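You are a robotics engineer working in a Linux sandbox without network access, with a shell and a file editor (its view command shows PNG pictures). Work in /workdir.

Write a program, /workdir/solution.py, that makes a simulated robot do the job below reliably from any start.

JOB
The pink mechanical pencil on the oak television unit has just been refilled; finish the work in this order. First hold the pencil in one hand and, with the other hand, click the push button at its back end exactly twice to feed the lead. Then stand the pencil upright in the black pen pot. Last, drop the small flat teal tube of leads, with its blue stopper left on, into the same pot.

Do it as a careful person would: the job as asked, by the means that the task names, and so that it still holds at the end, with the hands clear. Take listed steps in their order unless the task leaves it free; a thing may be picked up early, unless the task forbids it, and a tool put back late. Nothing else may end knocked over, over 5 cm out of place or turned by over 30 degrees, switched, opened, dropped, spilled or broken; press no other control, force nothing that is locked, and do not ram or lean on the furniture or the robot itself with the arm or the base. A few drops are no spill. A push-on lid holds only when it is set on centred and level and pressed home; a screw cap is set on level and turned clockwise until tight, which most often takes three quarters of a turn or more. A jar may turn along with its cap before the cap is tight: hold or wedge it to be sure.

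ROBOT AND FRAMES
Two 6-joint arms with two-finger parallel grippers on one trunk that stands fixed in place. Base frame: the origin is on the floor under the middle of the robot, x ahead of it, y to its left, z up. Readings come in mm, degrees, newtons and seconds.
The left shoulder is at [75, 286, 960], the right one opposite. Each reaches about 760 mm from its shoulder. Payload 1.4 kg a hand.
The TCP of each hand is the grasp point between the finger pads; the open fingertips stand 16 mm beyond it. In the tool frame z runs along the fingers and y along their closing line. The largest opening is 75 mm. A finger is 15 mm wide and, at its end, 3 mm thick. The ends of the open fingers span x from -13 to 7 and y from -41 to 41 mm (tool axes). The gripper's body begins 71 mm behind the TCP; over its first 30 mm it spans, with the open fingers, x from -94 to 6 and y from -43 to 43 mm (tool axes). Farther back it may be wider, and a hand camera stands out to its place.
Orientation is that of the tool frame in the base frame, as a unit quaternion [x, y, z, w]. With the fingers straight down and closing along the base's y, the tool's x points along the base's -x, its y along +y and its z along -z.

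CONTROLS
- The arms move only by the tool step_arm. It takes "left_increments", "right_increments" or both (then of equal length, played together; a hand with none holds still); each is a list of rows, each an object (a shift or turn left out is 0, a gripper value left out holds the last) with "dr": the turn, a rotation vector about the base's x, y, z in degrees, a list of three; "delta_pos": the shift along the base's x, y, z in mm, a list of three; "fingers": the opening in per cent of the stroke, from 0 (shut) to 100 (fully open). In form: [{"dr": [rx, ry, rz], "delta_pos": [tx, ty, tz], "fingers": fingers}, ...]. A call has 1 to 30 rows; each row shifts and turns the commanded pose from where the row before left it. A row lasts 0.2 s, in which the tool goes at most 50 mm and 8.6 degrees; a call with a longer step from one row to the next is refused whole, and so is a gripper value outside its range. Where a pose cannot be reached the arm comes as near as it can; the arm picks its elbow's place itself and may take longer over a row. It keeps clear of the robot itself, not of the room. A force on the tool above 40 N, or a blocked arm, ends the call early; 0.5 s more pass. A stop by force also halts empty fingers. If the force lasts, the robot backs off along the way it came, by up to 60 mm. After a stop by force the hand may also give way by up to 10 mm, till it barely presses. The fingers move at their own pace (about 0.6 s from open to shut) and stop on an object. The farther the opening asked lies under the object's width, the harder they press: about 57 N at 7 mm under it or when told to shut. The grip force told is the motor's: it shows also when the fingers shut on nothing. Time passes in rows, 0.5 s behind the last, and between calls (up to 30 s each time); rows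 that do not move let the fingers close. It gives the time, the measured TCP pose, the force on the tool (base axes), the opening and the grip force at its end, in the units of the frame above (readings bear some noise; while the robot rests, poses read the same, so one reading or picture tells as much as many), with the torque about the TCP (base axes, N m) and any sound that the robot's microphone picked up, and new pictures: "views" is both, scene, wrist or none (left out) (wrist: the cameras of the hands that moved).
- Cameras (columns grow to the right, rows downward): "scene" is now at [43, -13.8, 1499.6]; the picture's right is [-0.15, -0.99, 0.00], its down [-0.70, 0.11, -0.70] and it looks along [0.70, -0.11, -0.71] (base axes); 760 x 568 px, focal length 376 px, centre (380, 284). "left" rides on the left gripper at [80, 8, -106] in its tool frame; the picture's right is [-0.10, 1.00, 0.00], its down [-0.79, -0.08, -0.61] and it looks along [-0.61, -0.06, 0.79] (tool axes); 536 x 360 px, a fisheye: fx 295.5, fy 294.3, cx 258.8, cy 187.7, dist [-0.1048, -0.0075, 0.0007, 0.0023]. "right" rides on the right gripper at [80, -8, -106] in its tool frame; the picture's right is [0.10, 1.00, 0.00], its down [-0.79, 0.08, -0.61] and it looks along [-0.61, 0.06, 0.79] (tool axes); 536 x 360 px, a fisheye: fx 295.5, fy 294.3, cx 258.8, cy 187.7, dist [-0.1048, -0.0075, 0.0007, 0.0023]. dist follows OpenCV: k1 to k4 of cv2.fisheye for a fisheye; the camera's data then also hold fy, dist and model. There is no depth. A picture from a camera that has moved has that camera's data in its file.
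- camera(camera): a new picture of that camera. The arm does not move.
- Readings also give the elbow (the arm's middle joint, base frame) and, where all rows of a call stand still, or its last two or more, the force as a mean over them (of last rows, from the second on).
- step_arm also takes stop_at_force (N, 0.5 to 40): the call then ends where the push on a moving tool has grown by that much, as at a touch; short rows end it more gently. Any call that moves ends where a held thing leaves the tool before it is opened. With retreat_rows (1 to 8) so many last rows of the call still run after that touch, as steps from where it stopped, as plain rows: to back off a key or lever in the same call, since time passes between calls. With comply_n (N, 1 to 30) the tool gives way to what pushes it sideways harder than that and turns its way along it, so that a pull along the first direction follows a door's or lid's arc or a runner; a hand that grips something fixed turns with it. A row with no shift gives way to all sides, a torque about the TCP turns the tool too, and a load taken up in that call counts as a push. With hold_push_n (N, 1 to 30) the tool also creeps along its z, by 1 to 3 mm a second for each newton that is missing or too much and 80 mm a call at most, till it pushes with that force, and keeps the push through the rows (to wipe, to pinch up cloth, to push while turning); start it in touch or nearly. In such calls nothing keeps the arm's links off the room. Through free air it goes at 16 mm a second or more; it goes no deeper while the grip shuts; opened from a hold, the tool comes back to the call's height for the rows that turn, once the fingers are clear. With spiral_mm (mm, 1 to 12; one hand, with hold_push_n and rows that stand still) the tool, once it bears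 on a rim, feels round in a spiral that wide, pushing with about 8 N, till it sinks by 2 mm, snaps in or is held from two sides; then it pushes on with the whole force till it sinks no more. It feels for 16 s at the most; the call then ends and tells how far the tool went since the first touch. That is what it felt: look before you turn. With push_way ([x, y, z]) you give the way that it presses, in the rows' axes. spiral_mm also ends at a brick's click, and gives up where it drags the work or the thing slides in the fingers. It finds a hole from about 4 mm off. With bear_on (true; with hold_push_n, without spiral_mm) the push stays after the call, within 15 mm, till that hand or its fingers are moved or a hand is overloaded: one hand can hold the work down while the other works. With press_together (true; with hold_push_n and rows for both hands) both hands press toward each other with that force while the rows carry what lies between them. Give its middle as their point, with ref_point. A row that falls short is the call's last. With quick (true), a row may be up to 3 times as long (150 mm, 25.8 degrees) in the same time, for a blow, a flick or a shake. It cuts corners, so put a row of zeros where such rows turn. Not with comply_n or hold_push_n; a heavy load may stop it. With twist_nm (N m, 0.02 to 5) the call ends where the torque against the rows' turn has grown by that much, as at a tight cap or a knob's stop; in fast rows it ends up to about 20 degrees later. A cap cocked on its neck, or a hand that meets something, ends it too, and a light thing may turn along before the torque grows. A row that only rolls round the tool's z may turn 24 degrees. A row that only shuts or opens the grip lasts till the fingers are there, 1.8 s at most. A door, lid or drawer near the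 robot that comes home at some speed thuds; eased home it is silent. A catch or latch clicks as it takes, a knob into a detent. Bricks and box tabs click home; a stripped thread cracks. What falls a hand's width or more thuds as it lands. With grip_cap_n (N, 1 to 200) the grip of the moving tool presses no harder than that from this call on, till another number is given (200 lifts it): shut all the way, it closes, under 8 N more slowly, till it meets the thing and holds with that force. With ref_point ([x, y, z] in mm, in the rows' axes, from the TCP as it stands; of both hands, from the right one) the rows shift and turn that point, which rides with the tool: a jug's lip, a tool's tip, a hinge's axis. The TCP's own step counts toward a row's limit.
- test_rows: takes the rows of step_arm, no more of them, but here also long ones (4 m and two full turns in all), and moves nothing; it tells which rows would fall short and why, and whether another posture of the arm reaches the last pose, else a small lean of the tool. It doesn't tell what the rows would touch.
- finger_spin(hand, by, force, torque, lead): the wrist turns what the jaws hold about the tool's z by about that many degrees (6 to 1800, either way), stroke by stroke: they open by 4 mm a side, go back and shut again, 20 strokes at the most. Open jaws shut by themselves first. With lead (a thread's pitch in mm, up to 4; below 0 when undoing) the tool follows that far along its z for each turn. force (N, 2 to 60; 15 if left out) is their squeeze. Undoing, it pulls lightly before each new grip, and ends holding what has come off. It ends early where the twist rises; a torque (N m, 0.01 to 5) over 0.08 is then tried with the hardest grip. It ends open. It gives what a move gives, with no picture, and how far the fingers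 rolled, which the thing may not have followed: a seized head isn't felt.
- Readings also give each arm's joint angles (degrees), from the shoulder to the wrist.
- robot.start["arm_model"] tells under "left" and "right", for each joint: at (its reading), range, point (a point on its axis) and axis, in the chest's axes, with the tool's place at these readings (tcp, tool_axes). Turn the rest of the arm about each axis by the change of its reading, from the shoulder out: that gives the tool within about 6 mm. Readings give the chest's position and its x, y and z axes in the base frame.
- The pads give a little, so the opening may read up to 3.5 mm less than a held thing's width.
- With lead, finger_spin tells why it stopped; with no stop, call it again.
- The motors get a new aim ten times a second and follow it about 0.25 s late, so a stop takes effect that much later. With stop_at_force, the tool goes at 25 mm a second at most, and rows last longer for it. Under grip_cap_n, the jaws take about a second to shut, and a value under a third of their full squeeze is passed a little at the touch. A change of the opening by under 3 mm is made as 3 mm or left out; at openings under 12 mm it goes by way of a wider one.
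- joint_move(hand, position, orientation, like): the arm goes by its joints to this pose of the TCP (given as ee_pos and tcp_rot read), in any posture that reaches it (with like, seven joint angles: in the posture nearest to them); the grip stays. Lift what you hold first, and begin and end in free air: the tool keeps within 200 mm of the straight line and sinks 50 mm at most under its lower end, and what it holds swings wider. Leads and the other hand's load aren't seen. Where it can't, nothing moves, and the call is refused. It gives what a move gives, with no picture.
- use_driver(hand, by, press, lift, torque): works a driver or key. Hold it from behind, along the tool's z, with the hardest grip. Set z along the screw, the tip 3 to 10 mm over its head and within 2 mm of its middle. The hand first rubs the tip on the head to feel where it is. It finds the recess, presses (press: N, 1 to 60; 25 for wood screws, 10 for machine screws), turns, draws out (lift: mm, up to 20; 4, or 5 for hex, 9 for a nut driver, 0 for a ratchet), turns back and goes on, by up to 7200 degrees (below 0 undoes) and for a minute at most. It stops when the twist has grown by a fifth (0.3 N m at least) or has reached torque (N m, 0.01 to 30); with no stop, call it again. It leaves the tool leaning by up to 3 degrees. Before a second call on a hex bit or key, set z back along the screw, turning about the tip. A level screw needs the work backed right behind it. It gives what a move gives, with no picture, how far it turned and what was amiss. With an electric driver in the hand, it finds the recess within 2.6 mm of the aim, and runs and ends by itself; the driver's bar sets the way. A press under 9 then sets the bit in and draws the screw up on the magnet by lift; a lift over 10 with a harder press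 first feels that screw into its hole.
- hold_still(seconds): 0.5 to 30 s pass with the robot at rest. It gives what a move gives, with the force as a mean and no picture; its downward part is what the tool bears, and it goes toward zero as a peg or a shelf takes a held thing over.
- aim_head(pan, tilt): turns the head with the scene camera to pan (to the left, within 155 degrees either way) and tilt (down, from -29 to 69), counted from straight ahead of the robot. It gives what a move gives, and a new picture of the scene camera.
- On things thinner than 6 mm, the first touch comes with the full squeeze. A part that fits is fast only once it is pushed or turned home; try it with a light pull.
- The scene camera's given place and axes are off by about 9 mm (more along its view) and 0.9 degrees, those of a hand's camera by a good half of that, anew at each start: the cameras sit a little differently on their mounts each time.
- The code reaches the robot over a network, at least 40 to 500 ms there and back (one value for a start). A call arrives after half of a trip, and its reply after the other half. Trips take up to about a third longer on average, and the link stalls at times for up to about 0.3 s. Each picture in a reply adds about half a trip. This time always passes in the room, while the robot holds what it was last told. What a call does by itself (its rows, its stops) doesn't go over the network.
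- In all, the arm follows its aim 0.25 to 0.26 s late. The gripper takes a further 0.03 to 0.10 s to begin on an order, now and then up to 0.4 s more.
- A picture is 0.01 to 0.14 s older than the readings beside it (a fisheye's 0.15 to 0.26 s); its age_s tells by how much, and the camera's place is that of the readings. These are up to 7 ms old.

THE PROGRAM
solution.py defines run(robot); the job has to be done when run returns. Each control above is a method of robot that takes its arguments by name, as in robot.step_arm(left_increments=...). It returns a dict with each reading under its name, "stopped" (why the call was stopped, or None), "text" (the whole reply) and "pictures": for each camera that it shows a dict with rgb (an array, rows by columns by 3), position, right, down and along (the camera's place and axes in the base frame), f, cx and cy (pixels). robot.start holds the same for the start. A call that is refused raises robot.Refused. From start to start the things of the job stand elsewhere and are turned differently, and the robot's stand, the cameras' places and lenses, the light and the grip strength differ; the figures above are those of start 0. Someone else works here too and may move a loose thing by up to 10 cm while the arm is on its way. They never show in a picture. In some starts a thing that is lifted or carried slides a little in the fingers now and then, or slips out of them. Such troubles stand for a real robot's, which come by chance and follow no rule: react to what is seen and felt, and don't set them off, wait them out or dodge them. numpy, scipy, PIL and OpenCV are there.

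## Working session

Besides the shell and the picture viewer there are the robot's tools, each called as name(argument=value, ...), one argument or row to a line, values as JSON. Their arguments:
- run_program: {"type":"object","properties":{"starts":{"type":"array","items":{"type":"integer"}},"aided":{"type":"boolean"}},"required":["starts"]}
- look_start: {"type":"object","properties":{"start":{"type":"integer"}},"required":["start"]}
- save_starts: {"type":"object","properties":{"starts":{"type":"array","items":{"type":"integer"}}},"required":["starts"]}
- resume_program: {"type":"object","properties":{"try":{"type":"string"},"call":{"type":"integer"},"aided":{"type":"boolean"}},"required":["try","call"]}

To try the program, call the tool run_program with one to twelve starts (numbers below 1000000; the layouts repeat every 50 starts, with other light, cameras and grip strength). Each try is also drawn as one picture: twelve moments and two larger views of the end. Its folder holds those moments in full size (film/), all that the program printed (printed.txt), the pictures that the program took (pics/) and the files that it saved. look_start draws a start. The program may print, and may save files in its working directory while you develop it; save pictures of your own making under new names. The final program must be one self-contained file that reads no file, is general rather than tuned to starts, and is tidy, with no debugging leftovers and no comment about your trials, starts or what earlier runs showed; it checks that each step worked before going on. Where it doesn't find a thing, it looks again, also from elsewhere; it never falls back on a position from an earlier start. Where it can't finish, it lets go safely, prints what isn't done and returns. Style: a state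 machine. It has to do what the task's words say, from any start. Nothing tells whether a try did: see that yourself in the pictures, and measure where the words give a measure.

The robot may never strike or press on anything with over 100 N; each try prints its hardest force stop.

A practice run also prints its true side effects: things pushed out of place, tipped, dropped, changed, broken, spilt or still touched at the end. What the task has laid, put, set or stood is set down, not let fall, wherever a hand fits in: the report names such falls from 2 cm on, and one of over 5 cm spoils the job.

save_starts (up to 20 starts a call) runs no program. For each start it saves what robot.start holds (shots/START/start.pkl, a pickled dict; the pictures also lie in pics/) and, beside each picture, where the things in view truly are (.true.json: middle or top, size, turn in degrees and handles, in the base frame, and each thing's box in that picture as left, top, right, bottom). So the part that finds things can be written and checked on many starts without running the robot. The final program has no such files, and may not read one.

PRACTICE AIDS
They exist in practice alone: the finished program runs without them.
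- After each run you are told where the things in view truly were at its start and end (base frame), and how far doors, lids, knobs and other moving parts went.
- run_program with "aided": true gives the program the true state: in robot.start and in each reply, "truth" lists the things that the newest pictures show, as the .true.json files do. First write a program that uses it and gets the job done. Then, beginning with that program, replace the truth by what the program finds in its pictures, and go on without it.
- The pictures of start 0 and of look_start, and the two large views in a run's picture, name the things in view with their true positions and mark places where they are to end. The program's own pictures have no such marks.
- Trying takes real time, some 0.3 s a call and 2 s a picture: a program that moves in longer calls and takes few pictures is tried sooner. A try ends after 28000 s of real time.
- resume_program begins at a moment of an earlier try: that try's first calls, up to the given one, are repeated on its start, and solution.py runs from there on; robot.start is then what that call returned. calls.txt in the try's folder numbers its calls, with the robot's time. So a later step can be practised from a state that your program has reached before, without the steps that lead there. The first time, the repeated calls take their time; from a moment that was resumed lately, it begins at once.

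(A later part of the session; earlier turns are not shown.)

```bash
cd /workdir; cat src/d_sight.py
```

```text
# ------------------------------------------------------------------------------------- sight

def ramp(values, low, high):
    return np.clip((values - low) / (high - low), 0, 1)


class View:
    """A picture, its camera, and the colour maps in which the things stand out."""

    def __init__(self, picture):
        self.camera = Pose(np.array(picture["position"], float),
                           np.column_stack([picture["right"], picture["down"], picture["along"]]))
        self.focal = np.array([picture["f"], picture.get("fy", picture["f"])])
        self.centre = np.array([picture["cx"], picture["cy"]])
        angles = np.linspace(0, 1.35, 400)
        if picture.get("model") == "fisheye":
            radii = angles * np.polyval([*picture["dist"][::-1], 1], angles ** 2)
        else:
            radii = np.tan(angles)
        self.lens = angles, radii

        smooth = cv2.GaussianBlur(picture["rgb"].astype(np.float32), (0, 0), 0.7)
        red, green, blue = np.log(smooth + 8).transpose(2, 0, 1)
        magenta = red + blue - 2 * green
        wood = (red - blue > 0.6) & (magenta < -0.2)
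        shade = np.percentile(red[wood] if wood.sum() > 2000 else red, 60) - red
        self.maps = {
            "magenta": ramp(magenta, 0.3, 1.1) * ramp(red - green, 0.1, 0.4),
            "pink": ramp(magenta, -0.2, 0.3) * ramp(red - green, 0.03, 0.18),
            "blue": ramp(blue - red, 0.2, 1.0),
            "teal": ramp(green - red, -0.25, 0.15),
            "wood": wood.astype(np.float32),
            "dark": ramp(shade, -0.1, 0.9),
            "black": ramp(shade, 0.2, 0.7) * ramp(blue - red, -0.8, -0.25),
        }

    def pixels(self, points):
        local = self.camera.inner(points)
        across = np.hypot(local[..., 0], local[..., 1]) + 1e-9
        radius = np.interp(np.arctan2(across, local[..., 2]), *self.lens, right=99)
        return self.centre + self.focal * local[..., :2] * (radius / across)[..., None]

    def rays(self, pixels):
        flat = (pixels - self.centre) / self.focal
        angle = np.interp(np.linalg.norm(flat, axis=-1), *self.lens[::-1])[..., None]
        return np.concatenate([unit(flat) * np.sin(angle), np.cos(angle)], -1) @ self.camera.axes.T

    def sample(self, colour, points):
        """The map's values at an array of rows of points; NaN outside the picture."""
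        return cv2.remap(self.maps[colour], self.pixels(points).astype(np.float32), None,
                         cv2.INTER_LINEAR, borderValue=np.nan)


@dataclass
class Edge:
    """Pairs of points just inside and just outside the border of a coloured part.

    The points are given as: along the thing's axis, sideways as the camera sees it, and
    toward the camera.
    """
    colour: str
    weight: float
    inside: np.ndarray
    outside: np.ndarray

    @staticmethod
    def across(colour, weight, border, outward, steps):
        return Edge(colour, weight, np.vstack([border - step * outward for step in steps]),
                    np.vstack([border + step * outward for step in steps]))

    @staticmethod
    def flanks(colour, weight, first, last, radius):
        sides = np.repeat([[0, -1, 0], [0, 1, 0]], 6, axis=0)
        border = np.outer(np.tile(np.linspace(first, last, 6), 2), [1, 0, 0]) + radius * sides
        return Edge.across(colour, weight, border, sides, (1.5, 4))

    @staticmethod
    def end(colour, weight, mark, facing, height):
        border = np.array([[mark, side, height] for side in (-2, 0, 2)])
        return Edge.across(colour, weight, border, np.array([facing, 0, 0]), (1.2, 2.5, 5))

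    @staticmethod
    def circle(colour, weight, mark, radius, steps):
        angles = np.radians(np.arange(7.5, 360, 15))
        spokes = np.column_stack([0 * angles, np.sin(angles), np.cos(angles)])
        outward = unit(spokes + np.outer(np.cos(angles), [2, 0, 0]))
        return Edge.across(colour, weight, radius * spokes + [mark, 0, 0], outward, steps)

    @staticmethod
    def ring(colour, weight, mark, radius, width):
        middle = Edge.circle(colour, weight, mark, radius, (0, 0))
        beside = Edge.circle(colour, weight, mark, radius, (-width, width))
        return Edge(colour, weight, middle.inside, beside.outside)


@dataclass(eq=False)
class Kind:
    name: str
    length: float
    radius: float
    beacons: tuple          # colour and mark of the patches that a search starts from
    edges: tuple
    least_match: float
    release: float = 0.0    # how far the fingers open over the pot
    least_gap: float = 3.0  # fingers that have shut farther than this are empty

    def match(self, view, middles, ways):
        """How well the picture shows this thing at each of the given poses, from 0 to 1."""
        sideways = unit(np.cross(ways, view.camera.place - middles))
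        frames = np.stack([ways, sideways, np.cross(sideways, ways)], axis=1)
        ends = (middles - ways * self.length / 2)[:, None]
        total = 0
        for edge in self.edges:
            contrast = (view.sample(edge.colour, ends + edge.inside @ frames)
                        - view.sample(edge.colour, ends + edge.outside @ frames))
            total = total + edge.weight * np.nan_to_num(contrast).mean(axis=1)
        return total / sum(edge.weight for edge in self.edges)


PENCIL = Kind("pencil", 139, 5.5, (("magenta", 104), ("magenta", 21)), (
    Edge.flanks("magenta", 1, 19, 23.5, 5.4), Edge.flanks("magenta", 1.5, 94, 115, 5.0),
    Edge.flanks("pink", 1, 28, 88, 4.8), Edge.flanks("pink", 0.5, 3, 12, 3.6),
    Edge.end("pink", 0.5, 0.5, -1, 2), Edge.end("magenta", 1, 17.3, -1, 5),
    Edge.end("magenta", 0.6, 25, 1, 5), Edge.end("magenta", 0.6, 90.8, -1, 5),
    Edge.end("magenta", 1, 117.5, 1, 4.5)), 0.27, release=46)
TUBE = Kind("tube of leads", 75, 3, (("blue", 6),), (
    Edge.flanks("blue", 1, 2.5, 9.5, 5.7), Edge.flanks("teal", 1.5, 14, 72, 5.7),
    Edge.end("blue", 1, 0.5, -1, 2), Edge.end("blue", 0.5, 11.5, 1, 3),
    Edge.end("teal", 1, 74.5, 1, 2)), 0.27, release=22)
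POT = Kind("pen pot", POT_HEIGHT, POT_RADIUS, (("black", POT_HEIGHT),), (
    Edge.ring("dark", 1.5, 3.5, 39.5, 6), Edge.circle("black", 1, 95, 38.9, (2, 6)),
    Edge.flanks("dark", 0.5, 20, 70, 39)), 0.25)


@dataclass
class Guess:
    """Where a thing is expected: its pose, and how far off that may be along some axes."""
    rod: Rod
    shift: tuple            # spread of its middle
    swing: tuple            # spread of its way, in radians
    axes: np.ndarray

    @staticmethod
    def lying(error):
        """Anywhere on the top, whose height the camera knows to within `error`."""
        return Guess(Rod(np.array([480, 0, TOP_Z + 4]), np.zeros(3)),
                     (500, 600, error), (1e3, 1e3, error / 200), np.eye(3))

    @staticmethod
    def standing(error):
        return Guess(Rod(np.array([550, 200, TOP_Z + POT_HEIGHT]), -UP),
                     (400, 500, error), (error / 200,) * 3, np.eye(3))

    @staticmethod
    def near(rod, shift, swing):
        return Guess(rod, (shift,) * 3, (swing,) * 3, np.eye(3))

    @staticmethod
    def gripped(rod, tool):
        """In the plane between the fingers, where it may have slid or swivelled."""
        return Guess(rod.out_of(tool), (14, 5, 10), (0.2, 0.06, 0.2), tool.axes)

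    @staticmethod
    def potted(pot):
        """A pencil that stands in the pot."""
        return Guess(Rod(pot.end + 38 * UP, -UP), (18, 18, 6), (0.35, 0.35, 0.2), np.eye(3))

    def surprise(self, kind, middles, ways):
        shift = (middles - self.rod.at(kind.length / 2)) @ self.axes / self.shift
        swing = (ways - self.rod.way) @ self.axes / self.swing
        return (shift ** 2).sum(axis=1) + (swing ** 2).sum(axis=1)


def first_poses(view, kind, guess, random):
    """Poses that agree with the guess and put a beacon of the thing on a patch of its colour."""
    count = 5000 // len(kind.beacons)

    def scattered(centre, spread):
        return centre + random.normal(size=(count, 3)) * spread @ guess.axes.T

    if max(guess.shift) < 40:
        yield np.hstack([scattered(guess.rod.at(kind.length / 2), guess.shift),
                         40 * unit(scattered(guess.rod.way, guess.swing))])
    for colour, mark in kind.beacons:
        strength = view.maps[colour]
        patch = (strength > 0.3).astype(np.uint8)
        _, labels, stats, _ = cv2.connectedComponentsWithStats(patch)
        rows, columns = np.nonzero(patch)
        if not len(rows):
            continue
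        rays = view.rays(np.column_stack([columns, rows]))
        scaled = rays @ guess.axes / guess.shift
        offset = (guess.rod.at(mark) - view.camera.place) @ guess.axes / guess.shift
        depths = np.maximum(scaled @ offset / (scaled ** 2).sum(axis=1), 40)
        misses = ((scaled * depths[:, None] - offset) ** 2).sum(axis=1)
        areas = stats[labels[rows, columns], cv2.CC_STAT_AREA]
        odds = strength[rows, columns] ** 2 / areas ** 0.75 * np.exp(-misses / 8) + 1e-12
        picks = random.choice(len(rows), count, p=odds / odds.sum())
        depths = depths[picks] + random.normal(size=count) / np.linalg.norm(scaled[picks], axis=1)
        ways = unit(scattered(guess.rod.way, guess.swing))
        middles = view.camera.place + rays[picks] * depths[:, None] + (kind.length / 2 - mark) * ways
        yield np.hstack([middles, 40 * ways])


def locate(view, kind, guess, leniency=1.0):
    """The thing's axis where the picture shows it, else None; lenient for a half hidden thing."""
    random = np.random.default_rng(0)

    def merit(poses):
        middles, ways = poses[:, :3], unit(poses[:, 3:])
        return kind.match(view, middles, ways) - 0.006 * guess.surprise(kind, middles, ways)

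    def refine(pose):
        spread = np.eye(6) * 9
        for _ in range(25):
            poses = random.multivariate_normal(pose, spread, 200)
            poses[:, 3:] = 40 * unit(poses[:, 3:])
            best = poses[np.argsort(-merit(poses))[:30]]
            spread = 0.4 * spread + 0.6 * (best - pose).T @ (best - pose) / len(best)
            pose = best.mean(axis=0)
        return pose

    poses = np.vstack([np.zeros((0, 6)), *first_poses(view, kind, guess, random)])
    if not len(poses):
        return None
    poses, refined = poses[np.argsort(-merit(poses))], []
    while len(poses) and len(refined) < 4:
        refined.append(refine(poses[0]))
        poses = poses[np.linalg.norm(poses - poses[0], axis=1) > 25]
    refined = np.array(refined)
    merits = merit(refined)
    best = refined[merits.argmax()]
    locate.last = merits, refined
    if merits.max() * leniency < kind.least_match:
        return None
    return Rod.through(best[:3], kind.length / 2, unit(best[3:]))


def pot_outline(view, pot):
    ring = np.array([(POT_RADIUS + 4) * heading(azimuth) for azimuth in range(0, 360, 20)])
    corners = view.pixels(np.vstack([pot.end + ring, pot.at(POT_HEIGHT) + ring]))
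    return cv2.convexHull(corners.astype(np.int32))


def overlaps_pot(view, point, pot):
    return cv2.pointPolygonTest(pot_outline(view, pot), view.pixels(point).tolist(), False) >= 0


def patch_in_pot(view, kind, pot):
    """The area, in mm squared, of the thing's own colour that shows within the pot's outline."""
    strength = view.maps[kind.beacons[0][0]]
    inside = cv2.fillConvexPoly(np.zeros(strength.shape, np.uint8), pot_outline(view, pot), 1)
    pixel = np.linalg.norm(pot.at(POT_HEIGHT / 2) - view.camera.place) / view.focal[0]
    return (strength[inside > 0] > 0.15).sum() * pixel ** 2
```

```bash
cd /workdir; cat src/e_plan.py src/z_dev.py
```

```text
# ---------------------------------------------------------------------------------- planning

def slant(degrees):
    """The way in the tool frame that leans from its x toward its z by this angle."""
    return heading(0, degrees)


def raised(joints, degrees):
    """The same posture with the shoulder drawn back, which lifts the hand."""
    return joints - [0, degrees, 0, 0, 0, 0]


@dataclass
class Held:
    kind: Kind
    rod: Rod                # in the tool frame

    def facing(self):
        return np.sign(self.rod.way[0])

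    def tilt(self):
        return np.degrees(np.arcsin(self.facing() * self.rod.way[2]))

    def mark(self):
        return self.rod.mark_of(np.array([-2.0, 0, 10]))


@dataclass
class Grasp:
    """A way to take a thing off the top, with the hand turned and leaning by these angles."""
    kind: Kind
    mark: float             # where along the thing the fingers shut
    facing: int             # 1 with the hand's camera toward the thing's far end, else -1
    yaw: float
    tilt: float
    roll: float

    def pose(self, rod):
        way = heading(azimuth_of(self.facing * rod.way) + self.yaw)
        axes = aligning(slant(self.tilt), way, turn(way, self.roll) @ -UP)
        pose = Pose.putting([-2, 0, 13], rod.at(self.mark), axes)
        lowest = pose.outer(hand_points(self.opening()))[:, 2].min()
        return pose.shifted(UP * (rod.at(self.mark)[2] - self.kind.radius - lowest))

    def opening(self):
        return 28 + 0.45 * abs(self.yaw)

    def awkwardness(self):
        best_tilt = 0 if self.kind is PENCIL else 12
        return ((self.yaw / 18) ** 2 + ((self.tilt - best_tilt) / 18) ** 2
                + (self.roll / (1.5 * self.kind.radius)) ** 2 + 3 * self.just_to_move())

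    def just_to_move(self):
        """Whether the work cannot go on from this grasp, so that it only serves to move the thing."""
        return self.facing > 0 or abs(self.tilt) > 20 if self.kind is PENCIL else self.tilt < 0

    def overlook(self, rod):
        """The pose from which the hand's camera sees the thing clear of the fingers."""
        return Pose.putting([6, 0, 105], rod.at(0.45 * self.kind.length), self.pose(rod).axes)

    def within_reach(self, arm, rod, spare):
        outward = heading(azimuth_of(rod.end - arm.pivots[0]))
        return all(arm.leeway(arm.solve(pose)) > 10
                   for pose in (self.pose(rod).shifted(spare * outward), self.overlook(rod)))


def grasps(kind):
    holds = [(72, 1), (72, -1)] if kind is PENCIL else [(24, 1), (57, -1)]
    options = itertools.product(holds, range(-48, 49, 12), (-34, -20, -10, 0, 10, 20, 34),
                                range(-15, 16, 5))
    return [Grasp(kind, *hold, *angles) for hold, *angles in options]


@dataclass
class Entry:
    """A way to bring a held thing into the pot: one of its marks comes to a place in the pot."""
    mark: float
    offset: np.ndarray      # from the middle of the pot's rim
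    way: np.ndarray
    fingers: np.ndarray

    def pose(self, held, pot):
        return Pose.putting(held.rod.at(self.mark), pot.end + self.offset,
                            aligning(held.rod.way, self.way, self.fingers))

    def poised(self, held, pot, height):
        """The same, but with the thing's lowest end this high over the rim and well within it."""
        pose = self.pose(held, pot)
        ends = held.rod.out_of(pose).at(np.array([0, held.kind.length]))
        lowest = ends[ends[:, 2].argmin()] - pot.end
        inward = -0.6 * (lowest @ self.fingers) * self.fingers
        return pose.shifted(inward + (height - lowest[2]) * UP)


class Room:
    """What is known of the things on the unit, and plans that keep clear of them."""

    def __init__(self, arms):
        self.arms = arms
        self.pot = None         # its axis, from the middle of its rim down
        self.lying = {}         # the axes of the things that lie on the top
        self.potted = set()     # the things that were seen in the pot
        self.leaning = None     # the potted pencil's axis, from the middle of the rim

    def place_pot(self, seen):
        self.pot = Rod(seen.end, -UP)

    def note_contents(self, view):
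        """Take from a close view of the pot which things are in it."""
        pencil = locate(view, PENCIL, Guess.potted(self.pot))
        self.leaning = pencil and Rod(pencil.end - self.pot.end, pencil.way)
        self.potted |= {kind for kind in (PENCIL, TUBE) if patch_in_pot(view, kind, self.pot) > 25}

    def pencil_clearance(self, points):
        """Distance from the potted pencil, or from wherever it may lean if that is unknown."""
        if PENCIL not in self.potted:
            return np.inf
        if self.leaning:
            tops = self.leaning.at(np.arange(0, PENCIL.length, 10))
        else:
            tops = [50 * heading(azimuth) + 25 * UP for azimuth in range(0, 360, 20)]
        return cKDTree(self.pot.end + tops).query(points)[0].min() - PENCIL.radius

    def pot_clearance(self, points, hollow=False):
        off_wall = np.linalg.norm(points[:, :2] - self.pot.end[:2], axis=1) - POT_RADIUS
        height = np.maximum(points[:, 2] - self.pot.end[2], 0)
        from_pot = np.hypot(off_wall if hollow else np.maximum(off_wall, 0), height).min()
        return min(from_pot, max(self.pencil_clearance(points), 0) + 8)

    def route(self, arm, goal):
        """Postures by way of which the arm gets to the goal with room to spare."""
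        other = next(each for each in self.arms if each is not arm)
        other_hand, start = cKDTree(other.outline(other.pose())), arm.joints()

        def clearance(joints):
            points = arm.outline(arm.forward(joints))
            return min(points[:, 2].min() - TOP_Z, other_hand.query(points)[0].min(),
                       self.pot_clearance(points) if self.pot else np.inf)

        def spare(stops):
            way = [a + share * (b - a) for a, b in zip([start, *stops], stops)
                   for share in np.linspace(0, 1, 17)]
            return min(clearance(joints) - min(42, at_start + np.abs(joints - start).max() / 2,
                                               at_goal + np.abs(joints - goal).max() / 2)
                       for joints in way)

        at_start, at_goal = clearance(start) - 4, clearance(goal) - 4
        routes = [[goal]]
        for lift in (4, 8, 13, 20, 30):
            up, over = raised(start, lift), raised(goal, lift)
            routes += [[over, goal], [up, goal], [up, over, goal]]
        routes = [stops for stops in routes if all(arm.leeway(stop) > 3 for stop in stops[:-1])]
        return next((stops for stops in routes if spare(stops) >= 0), None) or max(routes, key=spare)

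    def find_grasp(self, arm, rod, options):
        """The least awkward of the grasps that the arm can make clear of the pot, if any."""
        ranked = []
        for grasp in options:
            hand = hand_points(grasp.opening())
            room = min(self.pot_clearance(grasp.pose(rod).outer(hand)),
                       self.pot_clearance(grasp.overlook(rod).outer(hand)))
            if room > 8:
                cost = grasp.awkwardness() + (max(27 - room, 0) / 7) ** 2
                ranked += [(cost, 22, grasp), (cost + 2, 8, grasp)]
        return next((grasp for _, spare, grasp in sorted(ranked, key=lambda option: option[0])
                     if grasp.within_reach(arm, rod.shifted(arm.offset), spare)), None)

    def pot_bearing(self, arm):
        return azimuth_of(self.pot.end - arm.pivots[0])

    def pot_lookout(self, arm, nearest, swerve, steepest):
        """A posture from which the hand's camera has all of the pot in view."""
        sight = slant(108)
        for distance, pitch in itertools.product(range(nearest, 480, 40), range(steepest, 45, -7)):
            axes = axes_from(heading(self.pot_bearing(arm) + swerve, -pitch), -UP)
            pose = Pose.putting(CAMERA + distance * sight, self.pot.at(POT_HEIGHT / 2), axes)
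            joints = arm.solve(pose)
            if arm.leeway(joints) > 10:
                return joints
        raise Trouble("the pot is out of reach")

    def find_entry(self, arm, ranked, least_room):
        for _, entry in sorted(ranked, key=lambda option: option[0]):
            pose = entry.pose(arm.held, self.pot)
            hand = pose.outer(np.vstack([hand_points(10), hand_points(arm.held.kind.release)]))
            if self.pot_clearance(hand, hollow=True) < least_room or hand[:, 2].min() < TOP_Z + 25:
                continue
            if all(arm.leeway(arm.solve(each)) > 10
                   for each in (entry.poised(arm.held, self.pot, 25), pose)):
                return entry
        raise Trouble(f"the hand finds no way to bring the {arm.held.kind.name} into the pot")

    def pencil_entry(self, arm):
        """Point on the pot's floor, leaning on the rim at the side away from the tube."""
        bearing = self.pot_bearing(arm)
        tube = self.lying.get(TUBE)
        away = heading(azimuth_of(self.pot.end - tube.at(35)) if tube else bearing)
        ranked = []
        for lean, side, swerve in itertools.product((10, 15), range(-150, 181, 30),
                                                    (0, -20, 20, -40, 40)):
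            toward, depth = heading(bearing + swerve + side), POT_HEIGHT - POT_FLOOR
            offset = (28 - depth * np.tan(np.radians(lean))) * toward - depth * UP
            entry = Entry(PENCIL.length, offset, -heading(azimuth_of(toward), 90 - lean),
                          heading(bearing + swerve))
            ranked.append(((lean / 7) ** 2 + (swerve / 30) ** 2 + ((abs(side) - 90) / 35) ** 2
                           + (angle_between(toward, away) / 90) ** 2, entry))
        return self.find_entry(arm, ranked, 4)

    def tube_entry(self, arm):
        """Free end inside the rim, with the fingers and the tube's fall clear of the pencil."""
        bearing, held = self.pot_bearing(arm), arm.held
        hand = np.vstack([hand_points(10), hand_points(TUBE.release)])
        ranked = []
        for lean, swerve, height, ahead, aside in itertools.product(
                (32, 22, 12), (0, -20, 20, -40, 40), (8, 18), (0, 7), (0, -8, 8, -15, 15)):
            fingers = heading(bearing + swerve)
            offset = ahead * fingers + aside * np.cross(UP, fingers) + height * UP
            way = held.facing() * heading(bearing + swerve, -90 - lean)
            entry = Entry(TUBE.length / 2, offset, way, fingers)
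            pose = entry.pose(held, self.pot)
            room = self.pencil_clearance(np.vstack([
                pose.outer(hand), entry.poised(held, self.pot, -12).outer(hand)]))
            tube = held.rod.out_of(pose).at(np.linspace(0, TUBE.length, 6))
            fall = self.pencil_clearance(np.vstack([tube - drop * UP for drop in (0, 20, 40, 60)]))
            ranked.append((((lean + held.tilt() - 42) / 14) ** 2 + (swerve / 30) ** 2 + height / 12
                           + (ahead ** 2 + aside ** 2) / 200 + (max(24 - room, 0) / 6) ** 2
                           + (max(18 - fall, 0) / 8) ** 2, entry))
        return self.find_entry(arm, ranked, 9)

    def free_places(self, view, kind):
        """Ways for a thing to lie on bare wood between the arms, well away from the pot."""
        band = box_points((-20, kind.length + 20), (-40, 40), (0, 0), step=10)
        for x, y, yaw in itertools.product((420, 380, 460), (0, -50, 50), range(0, 360, 30)):
            rod = Rod.through(np.array([x, y, TOP_Z + kind.radius]), kind.length / 2, heading(yaw))
            points = Pose(rod.end, turn(UP, yaw)).outer(band)
            if view.sample("wood", points[None]).mean() > 0.985 and self.pot_clearance(points) > 40:
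                yield rod


# ---- development layer
import pickle, time, traceback, builtins
_LINES=[]
def print(*a): _LINES.append(' '.join(str(x) for x in a))
np.set_printoptions(precision=1, suppress=True, linewidth=220)
_LOG=[]; _T={}; _job=[None]
_locate=locate
def _truth_rod(kind):
    try:
        if kind is PENCIL:
            b=np.array(_T['pink pencil button']['handles'][0],float); c=np.array(_T['mechanical pencil']['centre'],float); return c,78,unit(c-b)
        if kind is TUBE: return np.array(_T['lead tube']['centre'],float),39.5,None
        return np.array(_T['pen pot']['centre'],float),49,None
    except KeyError: return None
def _locate_logged(view,kind,guess,leniency=1.0):
    _locate_logged.last=(np.zeros(1),None)
    r=_locate(view,kind,guess,leniency); j=_job[0]
    s=f'    see#{view.number} {view.name} {kind.name} {np.round(np.sort(_locate_logged.last[0])[::-1]*100).astype(int)}'
    if r:
        s+=f' end {r.end} way {np.round(r.way*100).astype(int)}'
        t=_truth_rod(kind)
        if t: s+=f' err {r.at(t[1])-t[0]}'
        if view.name!='scene': h=r.into(view.tool); s+=f' tool {h.end} {np.round(h.way*100).astype(int)}'
    else: s+=' NONE'
    print(s); _LOG[view.number]['fits'].append((kind.name,(guess.rod.end,guess.rod.way,guess.shift,guess.swing,guess.axes),leniency,None if r is None else (r.end,r.way)))
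    return r
locate=_locate_logged
_patch=patch_in_pot
def patch_in_pot(view,kind,pot):
    a=_patch(view,kind,pot); print(f'    patch#{view.number} {kind.name} {a:.0f}'); return a
def _look(self,camera):
    p=self.link.picture(camera); v=View(p); v.number=len(_LOG); v.name=camera
    v.tool={a.side:a.pose() for a in self.arms}.get(camera)
    _LOG.append(dict(cam=camera,pic=p,tool=None if v.tool is None else (v.tool.place,v.tool.axes),truth=dict(_T),state=_state[0],fits=[]))
    return v
Job.look=_look
_state=['']
def _wrap(cls,name,show):
    f=getattr(cls,name)
    def g(self,*a,**k):
        if show=='state': _state[0]=name; print(f'== {name} t={self.link.readings["time_s"]} clicks {self.link.clicks_heard}')
        r=f(self,*a,**k)
        if show=='arm': print(f'  {name} {self.side} at {self.pose().place} trail {self.trailing()} gap {self.gap()} q {np.round(self.joints()).astype(int)}'+(f' btn {_T["pink pencil button"]["now"]} heard {self.link.clicks_heard}' if _state[0]=='click' and 'pink pencil button' in _T else ''))
        if show=='ret': print(f'  {name} ->',{k:v for k,v in vars(r).items() if k!='kind'} if hasattr(r,'__dict__') else (len(r) if isinstance(r,list) else r))
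        return r
    setattr(cls,name,g)
for n in STATES: _wrap(Job,n,'state')
for n in ('slide','swing','push','set_fingers'): _wrap(Arm,n,'arm')
for n in ('find_grasp','find_entry'): _wrap(Room,n,'ret')
_call=Link.call
def _call_logged(self,c,**k):
    o=_call(self,c,**k)
    for l in o['text'].split('\n'):
        if not l.startswith(('time_s','left_','right_','chest','head','left joints','right joints','taken')) and l.strip(): print('   !!',l[:200])
    for t in o.get('truth',[]):
        _T[t['name']]=t
    return o
Link.call=_call_logged
def run(robot):
    for t in robot.start.get('truth',[]): _T[t['name']]=t
    job=_job[0]=Job(robot)
    try: job.run()
    finally:
        print('TRUTH',{k:(v['centre'],v.get('tilt')) for k,v in _T.items() if k in ('mechanical pencil','lead tube','lead tube cap','pen pot')})
        print('END t',job.link.readings['time_s'],'clicks',job.link.clicks_heard)
        pickle.dump(_LOG,open('log.pkl','wb')); open('log.txt','w').write('\n'.join(_LINES)+'\n')
        builtins.print('\n'.join(l[:130] for l in _LINES if l.startswith(('Setback','Not done','The job','END')))[-500:])
```

```bash
cd /workdir; cat src/f_job.py
```

```text
# ----------------------------------------------------------------------------------- the job

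class Job:
    """The state machine.  Each state is a method that returns the next state."""

    PARKED = {"left": np.array([-30.0, 25, 100, 35, 90, 0]),
              "right": np.array([-30.0, -5, 110, 60, 90, 0])}
    WAITING = np.array([8.0, 28, 100, 35, 90, 0])       # the right hand, loaded, over the top
    LOOKOUT = np.array([30.0, 10, 105, 55, 90, 0])
    MEETING = np.array([485.0, -35, 850])               # where both hands work on the pencil
    MOST_STEPS = 90

    def __init__(self, robot):
        self.link = Link(robot)
        self.left, self.right = self.arms = Arm(self.link, "left"), Arm(self.link, "right")
        self.room = Room(self.arms)
        self.top_view = None
        self.handled = set()
        self.setbacks_in_a_row = 0

    def run(self):
        state = self.survey
        for _ in range(self.MOST_STEPS):
            try:
                state = state()
            except Trouble as trouble:
                print(f"Setback: {trouble}.")
                self.setbacks_in_a_row += 1
                state = self.recover
            if state is None or self.setbacks_in_a_row > 6:
                break
        self.finish()

    def holder(self):
        return next((arm for arm in self.arms if arm.held), None)

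    def hands_for(self, kind):
        """Both arms, first the one that is to work with this thing."""
        return (self.right, self.left) if kind is PENCIL else (self.left, self.right)

    def due(self):
        """The thing that is to go into the pot next."""
        return next((kind for kind in (PENCIL, TUBE) if kind not in self.room.potted), None)

    # ---- moving and looking

    def travel(self, arm, goal, opening=None):
        """Go to a pose or a posture, round whatever is in the way."""
        joints = arm.solve(goal) if isinstance(goal, Pose) else goal
        if arm.leeway(joints) < 0:
            raise Trouble(f"the {arm.side} arm cannot reach there")
        if np.abs(joints - arm.joints()).max() > 2:
            for stop in self.room.route(arm, joints):
                arm.swing(stop, opening)
        elif opening is not None:
            arm.set_fingers(opening)

    def park(self, arm):
        loaded_right = arm is self.right and arm.held
        self.travel(arm, self.WAITING if loaded_right else self.PARKED[arm.side])

    def rise(self, arm):
        """Lift the hand until it is well clear of the top and of the pot."""
        for _ in range(5):
            points = arm.outline(arm.pose())
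            near_pot = self.room.pot and self.room.pot_clearance(points) < 20
            if points[:, 2].min() > TOP_Z + 55 and not near_pot:
                break
            arm.swing(raised(arm.joints(), 5))

    def look(self, camera):
        return View(self.link.picture(camera))

    def check_hold(self, arm):
        """Measure how the held thing lies in the fingers now; gives the view that showed it."""
        view, held = self.look(arm.side), arm.held
        seen = locate(view, held.kind, Guess.gripped(held.rod, arm.pose()), leniency=1.4)
        if seen is None:
            raise Trouble(f"the {held.kind.name} does not show in the {arm.side} hand")
        held.rod = seen.into(arm.pose())
        return view

    def overviews(self):
        """Views of the top from ever new places, each with the error of its camera's height."""
        self.link.call("aim_head", pan=5, tilt=55)
        self.top_view = self.look("scene")
        yield self.top_view, 3
        if self.handled and self.room.pot and not self.holder():
            yield self.look_into_pot(), 12
        for arm in self.arms:
            if not arm.held:
                self.travel(arm, self.LOOKOUT)
                yield self.look(arm.side), 12
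                self.park(arm)
        for pan, tilt in ((30, 50), (-25, 62)):
            self.link.call("aim_head", pan=pan, tilt=tilt)
            yield self.look("scene"), 3

    def touch_down(self, arm):
        """Lower the hand until it, or what it holds, rests lightly on something."""
        for _ in range(12):
            height = arm.pose().place[2]
            arm.push(-4 * UP)
            if height - arm.pose().place[2] < 1.3 and -arm.trailing()[2] > 1.3 * arm.slack() + 2:
                return
        raise Trouble(f"the {arm.side} hand finds nothing to rest on")

    def spot(self, arm, kind):
        """Where the hand's own camera sees the thing that it is about to take."""
        surveyed = self.room.lying[kind]
        seen = locate(self.look(arm.side), kind, Guess.lying(12))
        if seen is None or np.linalg.norm((seen.at(40) - surveyed.at(40))[:2]) > 55 \
                or angle_between(seen.way, surveyed.way) > 20:
            raise Trouble(f"the {kind.name} is not where it was")
        arm.offset = seen.at(40) - surveyed.at(40)
        return seen

    def pick(self, arm, grasp, rod):
        kind = grasp.kind
        arm.slide(grasp.pose(rod).shifted(24 * UP), pace=8)
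        rod = self.spot(arm, kind)
        arm.slide(grasp.pose(rod).shifted(9 * UP), pace=8)
        self.touch_down(arm)
        seen = locate(self.look(arm.side), kind, Guess.near(rod, 12, 0.1))
        if seen is None or abs(seen.into(arm.pose()).at(grasp.mark)[1]) > grasp.opening() / 2 - 3:
            raise Trouble(f"the {kind.name} is not between the fingers")
        arm.push(-3 * UP, opening=19)
        arm.set_fingers(0)
        if not kind.least_gap < arm.gap() < 15:
            raise Trouble(f"the fingers did not shut on the {kind.name}")
        mark = seen.mark_of(arm.pose().outer([-2, 0, 13]))
        arm.held = Held(kind, Rod.through(np.array([-2.0, 0, 12]), mark, grasp.facing * slant(grasp.tilt)))
        del self.room.lying[kind]
        self.handled.add(kind)
        self.setbacks_in_a_row = 0
        arm.slide(arm.pose().shifted(22 * UP), pace=6, within=8)
        arm.swing(raised(arm.joints(), 6))
        self.check_hold(arm)

    def let_go(self, arm, opening):
        arm.held = None
        arm.set_fingers(opening)

    def laying_poses(self, arm):
        """Poses that lay what the hand holds on a free place, with the axis it then has."""
        held = arm.held
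        tilt = np.clip(held.tilt(), -36, 36)
        for rod in self.room.free_places(self.top_view, held.kind):
            pose = Pose.putting(held.rod.at(held.kind.length / 2), rod.at(held.kind.length / 2),
                                aligning(slant(tilt), held.facing() * rod.way, -UP))
            pose = pose.shifted(UP * (TOP_Z + 22 - arm.outline(pose)[:, 2].min()))
            if arm.leeway(arm.solve(pose)) > 12 and self.room.pot_clearance(arm.outline(pose)) > 25:
                yield pose, rod

    def lay_down(self, arm):
        """Lay the held thing down, best where the hand that is to use it takes it easily."""
        kind = arm.held.kind
        easy = [grasp for grasp in grasps(kind) if grasp.awkwardness() < 2]
        options = list(self.laying_poses(arm))
        if not options:
            raise Trouble(f"there is no free place for the {kind.name}")
        pose = next((pose for pose, rod in options
                     if self.room.find_grasp(self.hands_for(kind)[0], rod, easy)), options[0][0])
        self.travel(arm, raised(arm.solve(pose), 5))
        arm.slide(pose, pace=8)
        self.touch_down(arm)
        self.let_go(arm, 28)
        arm.swing(raised(arm.joints(), 10))

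    def meeting_pose(self, way, fingers):
        """The right hand's pose that holds the pencil out this way, high enough over the pot."""
        rod = self.right.held.rod
        lift = np.clip(170 - np.linalg.norm((self.room.pot.end - self.MEETING)[:2]), 0, 50)
        return Pose.putting(rod.at(74), self.MEETING + lift * UP, aligning(rod.way, way, fingers))

    def offered_pencil(self, expected, error):
        seen = locate(self.look("left"), PENCIL, Guess.near(expected, error, 0.1))
        if seen is None:
            raise Trouble("the left hand does not see the pencil in the right one")
        return seen

    def close_in(self, pose_for, pencil, within):
        """Steer the left hand by its camera to a pose that is given relative to the pencil."""
        for _ in range(4):
            self.left.slide(pose_for(pencil), pace=8, within=2)
            pencil = self.offered_pencil(pencil, 10)
            if np.linalg.norm(pose_for(pencil).place - self.left.pose().place) < within:
                return pencil
        raise Trouble("the left hand does not come to rest at the pencil")

    def find_pot(self, swerve=0, steepest=55):
        """Measure the pot with the left hand's camera; gives the view and the pot as seen."""
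        arm, room, nearest = self.left, self.room, 300
        for _ in range(3):
            self.travel(arm, room.pot_lookout(arm, nearest, swerve, steepest))
            view = self.check_hold(arm) if arm.held else self.look("left")
            seen = locate(view, POT, Guess.standing(12))
            if seen is None:
                nearest += 70
                continue
            moved = np.linalg.norm((seen.end - room.pot.end)[:2])
            room.place_pot(seen)
            if moved < 45:
                return view, seen
        raise Trouble("the pot is not where it was")

    def look_into_pot(self):
        """Look from several sides, since one thing may hide the other; gives the last view."""
        self.room.potted = set()
        for swerve, steepest in ((0, 55), (-25, 76), (25, 76)):
            view, _ = self.find_pot(swerve, steepest)
            self.room.note_contents(view)
            if self.room.potted >= self.handled:
                break
        return view

    def enter_pot(self, entry, seen):
        """Bring the held thing over the pot, dip it in, check that it is in, and lower it."""
        arm, room = self.left, self.room
        self.travel(arm, entry.poised(arm.held, room.pot, 25))
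        self.check_hold(arm)
        arm.slide(entry.poised(arm.held, room.pot, -12), pace=8)
        seen = locate(self.look("left"), POT, Guess.near(seen, 12, 0.04), leniency=2)
        if seen is None or np.linalg.norm(seen.end - room.pot.end) > 30:
            raise Trouble("the pot does not show under the hand")
        room.place_pot(seen)
        goal = entry.pose(arm.held, room.pot)
        if arm.held.kind is PENCIL:     # its clip must get past the rim first
            arm.slide(goal.shifted(7 * unit(entry.way * [1, 1, 0]) + 13 * UP), pace=6, within=6)
        arm.slide(goal, pace=5, within=6)

    def leave_pot(self):
        arm = self.left
        self.let_go(arm, arm.held.kind.release)
        arm.slide(arm.pose().backed(35).shifted(20 * UP), pace=8, within=10)
        arm.slide(arm.pose().backed(60).shifted(10 * UP), within=20)

    # ---- the states

    def survey(self):
        """With the hands out of the way, find the pot and the thing that is due."""
        for arm in self.arms:
            self.park(arm)
        room, pot = self.room, None
        room.lying = {}
        for view, error in self.overviews():
            if not pot and (pot := locate(view, POT, Guess.standing(error))):
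                room.place_pot(pot)
            for kind in (PENCIL, TUBE):
                if kind in room.lying or kind in room.potted or not pot or self.holder():
                    continue
                seen = locate(view, kind, Guess.lying(error))
                if seen and not (kind in self.handled and overlaps_pot(view, seen.at(40), room.pot)):
                    room.lying[kind] = seen
            if pot and (self.holder() or self.due() is None or self.due() in room.lying):
                return self.choose
        raise Trouble(f"the {self.due().name if pot else POT.name} is nowhere to be seen")

    def choose(self):
        arm = self.holder()
        if arm is None:
            return self.due() and self.fetch
        held, clicked = arm.held, self.link.clicks_heard >= CLICKS
        if self.setbacks_in_a_row > 2:
            return self.put_back
        if held.kind is TUBE:
            return self.drop_tube if arm is self.left and held.tilt() > -8 else self.put_back
        if arm is self.left:
            return self.stand_pencil if clicked and held.mark() < 35 else self.put_back
        if held.facing() > 0 or held.mark() < 52 or abs(held.tilt()) > 27:
            return self.put_back
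        return self.hand_over if clicked else self.click

    def fetch(self):
        """Pick up what is due; where its hand cannot take it as it lies, first move it."""
        kind = self.due()
        rod = self.room.lying[kind]
        for arm, other in itertools.permutations(self.hands_for(kind)):
            grasp = self.room.find_grasp(arm, rod, grasps(kind))
            if grasp:
                self.park(other)
                self.travel(arm, grasp.overlook(rod.shifted(arm.offset)), grasp.opening())
                rod = self.spot(arm, kind)
                if arm.leeway(arm.solve(grasp.pose(rod))) < 7:
                    return self.fetch
                self.pick(arm, grasp, rod)
                return self.choose
        raise Trouble(f"neither hand can take the {kind.name} where it lies")

    def put_back(self):
        self.lay_down(self.holder())
        return self.survey

    def click(self):
        """Hold the pencil out, button first, and press that with the side of the left fingers."""
        left, right = self.left, self.right

        def pressing(pencil, distance=16):
            axes = aligning(heading(90, 8), pencil.way, heading(-90, -45))
            return Pose.putting([-8, 9, -10], pencil.at(-distance), axes)

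        self.travel(right, self.meeting_pose(heading(0), heading(90, -45)))
        self.check_hold(right)
        pencil = right.held.rod.out_of(right.pose())
        self.travel(left, pressing(pencil, 45).backed(55), opening=0)
        pencil = self.offered_pencil(pencil, 22)
        misses = 0
        while self.link.clicks_heard < CLICKS:
            pencil = self.close_in(pressing, pencil, within=4.5)
            misses += not self.press(pencil.way)
            if misses > 2:
                raise Trouble("the button does not click")
            pencil = self.offered_pencil(pencil, 14)
        left.slide(left.pose().backed(150), within=20)
        return self.hand_over

    def press(self, way):
        """Push until the button has clicked and gone home, then let it up again."""
        left, right = self.left, self.right
        heard, ready = self.link.clicks_heard, left.pose()
        apart = (right.pose().place - ready.place) @ way
        left.push(36 * way)
        for _ in range(6):
            closed = apart - (right.pose().place - left.pose().place) @ way
            if self.link.clicks_heard > heard or closed > 42:
                break
            left.push(12 * way)
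        if self.link.clicks_heard > heard:
            left.push(14 * way)
        left.push(ready.place - 6 * way - left.forward(left.aim).place, pace=8, settle=3)
        return self.link.clicks_heard > heard

    def hand_over(self):
        """The left hand takes the pencil by its collar, so that it can stand it point down."""
        left, right = self.left, self.right
        held = Held(PENCIL, Rod.through(np.array([-2.5, 0, 4]), 19, slant(47)))

        def taking(pencil, distance=0):
            axes = aligning(held.rod.way, pencil.way, heading(32, 4))
            return Pose.putting(held.rod.at(25), pencil.at(25), axes).backed(distance)

        self.travel(right, self.meeting_pose(heading(-55, -29), heading(91, -56)))
        self.check_hold(right)
        pencil = right.held.rod.out_of(right.pose())
        self.travel(left, taking(pencil, 85), opening=36)
        pencil = self.offered_pencil(pencil, 22)
        pencil = self.close_in(lambda rod: taking(rod, 45), pencil, within=8)
        self.close_in(taking, pencil, within=4)
        left.set_fingers(0)
        if not PENCIL.least_gap < left.gap() < 15:
            raise Trouble("the left fingers did not shut on the pencil")
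        left.held = held
        self.setbacks_in_a_row = 0
        self.let_go(right, 36)
        right.slide(right.pose().backed(60), within=10)
        self.check_hold(left)
        self.park(right)
        return self.stand_pencil

    def stand_pencil(self):
        _, pot = self.find_pot()
        self.enter_pot(self.room.pencil_entry(self.left), pot)
        self.touch_down(self.left)
        self.leave_pot()
        return self.check_pot

    def drop_tube(self):
        _, pot = self.find_pot()
        self.enter_pot(self.room.tube_entry(self.left), pot)
        self.leave_pot()
        return self.check_pot

    def check_pot(self):
        self.look_into_pot()
        return self.due() and self.survey

    def recover(self):
        """Get the hands clear after a setback; the survey then shows how things stand."""
        for arm in self.arms:
            if arm.held and arm.gap() < arm.held.kind.least_gap:
                arm.held = None
        for arm in self.arms:
            if not arm.held:
                with contextlib.suppress(Trouble):
                    arm.set_fingers(max(arm.gap(), 28))
                    arm.slide(arm.pose().backed(25), within=15)
            self.rise(arm)
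        return self.survey

    def finish(self):
        """Leave the hands empty and clear, and tell how far the job got."""
        for arm in self.arms:
            with contextlib.suppress(Trouble):
                self.rise(arm)
                if arm.held:
                    self.lay_down(arm)
                self.park(arm)
        clicks = self.link.clicks_heard
        missing = [f"the {kind.name} is not in the pot" for kind in (PENCIL, TUBE)
                   if kind not in self.room.potted]
        if clicks != CLICKS:
            missing.insert(0, f"the button has clicked {clicks} times instead of {CLICKS}")
        print(f"Not done: {'; '.join(missing)}." if missing else "The job is done.")


def run(robot):
    Job(robot).run()
```

run_program(
  starts=[307,309,310,311,312,313,314,315],
  aided=true,
)

```text
start 307: the program ran to its end; ended at 312 s after 130 calls; force stops 0; side effects: none; picture: runs/023_start307/film.png
truly, at the start (base frame, mm): mechanical pencil middle [500.0, -111.0, 716.0], turned 0.0 degrees; pen pot middle [594.0, 281.0, 759.0], turned -171.0 degrees; lead tube middle [500.0, 64.0, 713.0], turned 0.0 degrees
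truly, at the end (base frame, mm): mechanical pencil middle [601.0, 302.0, 773.0], turned -134.0 degrees; pink pencil button middle [606.0, 318.0, 839.0], slid to -0.0 (shut 0.0, open 3.0); pen pot middle [596.0, 281.0, 759.0], turned -172.0 degrees; lead tube middle [597.0, 281.0, 733.0], turned -71.0 degrees; lead tube cap middle [568.0, 272.0, 719.0], turned -71.0 degrees; pen middle [400.0, 800.0, 715.0], turned -90.0 degrees; pen middle [500.0, 800.0, 715.0], turned -90.0 degrees; top grey drawer middle [471.0, 690.0, 549.0], slid to 0.0 (shut 0.0, open 400.0)
truly, parts that move: top grey drawer slides from 0 (shut) to 400 (open) mm: 0 at the start, 0 to 0 on the way, 0 at the end; pink pencil button slides from 0 (shut) to 3 (open) mm: -0 at the start, -0 to 3 on the way, -0 at the end; wood door turns from 0 (shut) to 100 (open) degrees: 0 at the start, 0 to 0 on the way, 0 at the end
The job is done.
END t 311.3 clicks 2

start 309: the program ran to its end; ended at 216 s after 106 calls; force stops 0; side effects: none; picture: runs/023_start309/film.png
truly, at the start (base frame, mm): mechanical pencil middle [500.0, -111.0, 716.0], turned 0.0 degrees; pen pot middle [601.0, 265.0, 759.0], turned 91.0 degrees; lead tube middle [500.0, 64.0, 713.0], turned 0.0 degrees
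truly, at the end (base frame, mm): mechanical pencil middle [604.0, 288.0, 773.0], turned -179.0 degrees; pink pencil button middle [607.0, 302.0, 840.0], slid to -0.0 (shut 0.0, open 3.0); pen pot middle [602.0, 265.0, 759.0], turned 91.0 degrees; lead tube middle [619.0, 265.0, 751.0], turned -75.0 degrees; lead tube cap middle [603.0, 259.0, 720.0], turned -75.0 degrees; pen middle [500.0, 800.0, 715.0], turned -90.0 degrees; top grey drawer middle [471.0, 690.0, 549.0], slid to 0.0 (shut 0.0, open 400.0)
truly, parts that move: top grey drawer slides from 0 (shut) to 400 (open) mm: 0 at the start, 0 to 0 on the way, 0 at the end; pink pencil button slides from 0 (shut) to 3 (open) mm: -0 at the start, -0 to 3 on the way, -0 at the end; wood door turns from 0 (shut) to 100 (open) degrees: 0 at the start, 0 to 0 on the way, 0 at the end
The job is done.
END t 215.6 clicks 2

start 310: the program ran to its end; ended at 224 s after 107 calls; force stops 0; side effects: none; picture: runs/023_start310/film.png
truly, at the start (base frame, mm): mechanical pencil middle [500.0, -61.0, 716.0], turned 0.0 degrees; pen pot middle [560.0, 256.0, 759.0], turned 44.0 degrees; lead tube middle [500.0, 114.0, 713.0], turned 0.0 degrees
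truly, at the end (base frame, mm): mechanical pencil middle [564.0, 278.0, 773.0], turned 177.0 degrees; pink pencil button middle [565.0, 293.0, 839.0], slid to -0.0 (shut 0.0, open 3.0); pen pot middle [564.0, 255.0, 759.0], turned 43.0 degrees; lead tube middle [562.0, 255.0, 732.0], turned 113.0 degrees; lead tube cap middle [591.0, 268.0, 746.0], turned 113.0 degrees; pen middle [500.0, 850.0, 715.0], turned -90.0 degrees; top grey drawer middle [471.0, 740.0, 549.0], slid to 0.0 (shut 0.0, open 400.0)
truly, parts that move: top grey drawer slides from 0 (shut) to 400 (open) mm: 0 at the start, 0 to 0 on the way, 0 at the end; pink pencil button slides from 0 (shut) to 3 (open) mm: -0 at the start, -0 to 3 on the way, -0 at the end; wood door turns from 0 (shut) to 100 (open) degrees: 0 at the start, 0 to 0 on the way, 0 at the end
The job is done.
END t 223.4 clicks 2

start 311: the program ran to its end; ended at 224 s after 109 calls; force stops 0; side effects: none; picture: runs/023_start311/film.png
truly, at the start (base frame, mm): mechanical pencil middle [500.0, -161.0, 716.0], turned 0.0 degrees; pen pot middle [638.0, 212.0, 759.0], turned -140.0 degrees; lead tube middle [500.0, 14.0, 713.0], turned 0.0 degrees
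truly, at the end (base frame, mm): mechanical pencil middle [644.0, 236.0, 774.0], turned 178.0 degrees; pink pencil button middle [648.0, 248.0, 841.0], slid to -0.0 (shut 0.0, open 3.0); pen pot middle [638.0, 212.0, 759.0], turned -141.0 degrees; lead tube middle [640.0, 211.0, 732.0], turned -95.0 degrees; pen middle [400.0, 750.0, 715.0], turned -90.0 degrees; pen middle [500.0, 750.0, 715.0], turned -90.0 degrees; top grey drawer middle [471.0, 640.0, 549.0], slid to 0.0 (shut 0.0, open 400.0); lead tube cap middle [609.0, 214.0, 719.0], turned -95.0 degrees; eraser middle [550.0, 880.0, 716.0], turned -75.0 degrees
truly, parts that move: top grey drawer slides from 0 (shut) to 400 (open) mm: 0 at the start, 0 to 0 on the way, 0 at the end; pink pencil button slides from 0 (shut) to 3 (open) mm: -0 at the start, -0 to 3 on the way, -0 at the end; wood door turns from 0 (shut) to 100 (open) degrees: 0 at the start, 0 to 0 on the way, 0 at the end
The job is done.
END t 224.3 clicks 2

start 312: the program ran to its end; ended at 237 s after 113 calls; force stops 0; side effects: none; picture: runs/023_start312/film.png
truly, at the start (base frame, mm): mechanical pencil middle [500.0, -61.0, 716.0], turned 0.0 degrees; pen pot middle [604.0, 278.0, 759.0], turned -4.0 degrees; lead tube middle [500.0, 114.0, 713.0], turned 0.0 degrees
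truly, at the end (base frame, mm): mechanical pencil middle [605.0, 297.0, 764.0], turned 48.0 degrees; pen pot middle [603.0, 299.0, 759.0], turned -11.0 degrees; lead tube middle [603.0, 308.0, 739.0], turned 65.0 degrees; pencil cap middle [563.0, 303.0, 822.0], turned 48.0 degrees; pen middle [500.0, 850.0, 715.0], turned -90.0 degrees; top grey drawer middle [471.0, 740.0, 549.0], slid to 0.0 (shut 0.0, open 400.0)
truly, parts that move: top grey drawer slides from 0 (shut) to 400 (open) mm: 0 at the start, 0 to 0 on the way, 0 at the end; pink pencil button slides from 0 (shut) to 3 (open) mm: -0 at the start, -0 to 3 on the way, -0 at the end; wood door turns from 0 (shut) to 100 (open) degrees: 0 at the start, 0 to 0 on the way, 0 at the end
The job is done.
END t 236.6 clicks 2

start 313: the program ran to its end; ended at 250 s after 113 calls; force stops 0; side effects: none; picture: runs/023_start313/film.png
truly, at the start (base frame, mm): mechanical pencil middle [450.0, -61.0, 716.0], turned 0.0 degrees; pen pot middle [513.0, 303.0, 759.0], turned 22.0 degrees; lead tube middle [450.0, 114.0, 713.0], turned 0.0 degrees; lead tube cap middle [450.0, 80.0, 713.0], turned 0.0 degrees
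truly, at the end (base frame, mm): mechanical pencil middle [515.0, 297.0, 764.0], turned -122.0 degrees; pen pot middle [519.0, 302.0, 759.0], turned 24.0 degrees; pencil cap middle [486.0, 327.0, 823.0], turned -122.0 degrees; lead tube cap middle [514.0, 311.0, 783.0], turned 121.0 degrees; top grey drawer middle [421.0, 740.0, 549.0], slid to 0.0 (shut 0.0, open 400.0)
truly, parts that move: top grey drawer slides from 0 (shut) to 400 (open) mm: 0 at the start, 0 to 0 on the way, 0 at the end; pink pencil button slides from 0 (shut) to 3 (open) mm: -0 at the start, -0 to 3 on the way, -0 at the end; wood door turns from 0 (shut) to 100 (open) degrees: 0 at the start, 0 to 0 on the way, 0 at the end
The job is done.
END t 249.4 clicks 2

start 314: the program ran to its end; ended at 303 s after 148 calls; force stops 0; side effects: none; picture: runs/023_start314/film.png
truly, at the start (base frame, mm): mechanical pencil middle [500.0, -111.0, 716.0], turned 0.0 degrees; pen pot middle [595.0, 171.0, 759.0], turned -76.0 degrees; lead tube middle [500.0, 64.0, 713.0], turned 0.0 degrees
truly, at the end (base frame, mm): mechanical pencil middle [600.0, 176.0, 764.0], turned 44.0 degrees; pen pot middle [598.0, 170.0, 759.0], turned -77.0 degrees; lead tube middle [597.0, 164.0, 734.0], turned 91.0 degrees; pen middle [400.0, 800.0, 715.0], turned -90.0 degrees; pen middle [500.0, 800.0, 715.0], turned -90.0 degrees; pencil cap middle [558.0, 175.0, 823.0], turned 44.0 degrees; top grey drawer middle [471.0, 690.0, 549.0], slid to 0.0 (shut 0.0, open 400.0)
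truly, parts that move: top grey drawer slides from 0 (shut) to 400 (open) mm: 0 at the start, 0 to 0 on the way, 0 at the end; pink pencil button slides from 0 (shut) to 3 (open) mm: -0 at the start, -0 to 3 on the way, -0 at the end; wood door turns from 0 (shut) to 100 (open) degrees: 0 at the start, 0 to 0 on the way, 0 at the end
The job is done.
END t 302.8 clicks 2

start 315: the program ran to its end; ended at 232 s after 109 calls; force stops 0; side effects: none; picture: runs/023_start315/film.png
truly, at the start (base frame, mm): mechanical pencil middle [450.0, -111.0, 716.0], turned 0.0 degrees; pen pot middle [570.0, 195.0, 759.0], turned -76.0 degrees; lead tube middle [450.0, 64.0, 713.0], turned 0.0 degrees
truly, at the end (base frame, mm): mechanical pencil middle [661.0, 195.0, 773.0], turned -165.0 degrees; pink pencil button middle [662.0, 213.0, 839.0], slid to -0.0 (shut 0.0, open 3.0); pen pot middle [666.0, 174.0, 759.0], turned -82.0 degrees; lead tube middle [664.0, 172.0, 732.0], turned 128.0 degrees; pen middle [450.0, 800.0, 715.0], turned -90.0 degrees; top grey drawer middle [421.0, 690.0, 549.0], slid to 0.0 (shut 0.0, open 400.0)
truly, parts that move: top grey drawer slides from 0 (shut) to 400 (open) mm: 0 at the start, 0 to 0 on the way, 0 at the end; pink pencil button slides from 0 (shut) to 3 (open) mm: -0 at the start, -0 to 3 on the way, -0 at the end; wood door turns from 0 (shut) to 100 (open) degrees: 0 at the start, 0 to 0 on the way, 0 at the end
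The job is done.
END t 231.5 clicks 2
```

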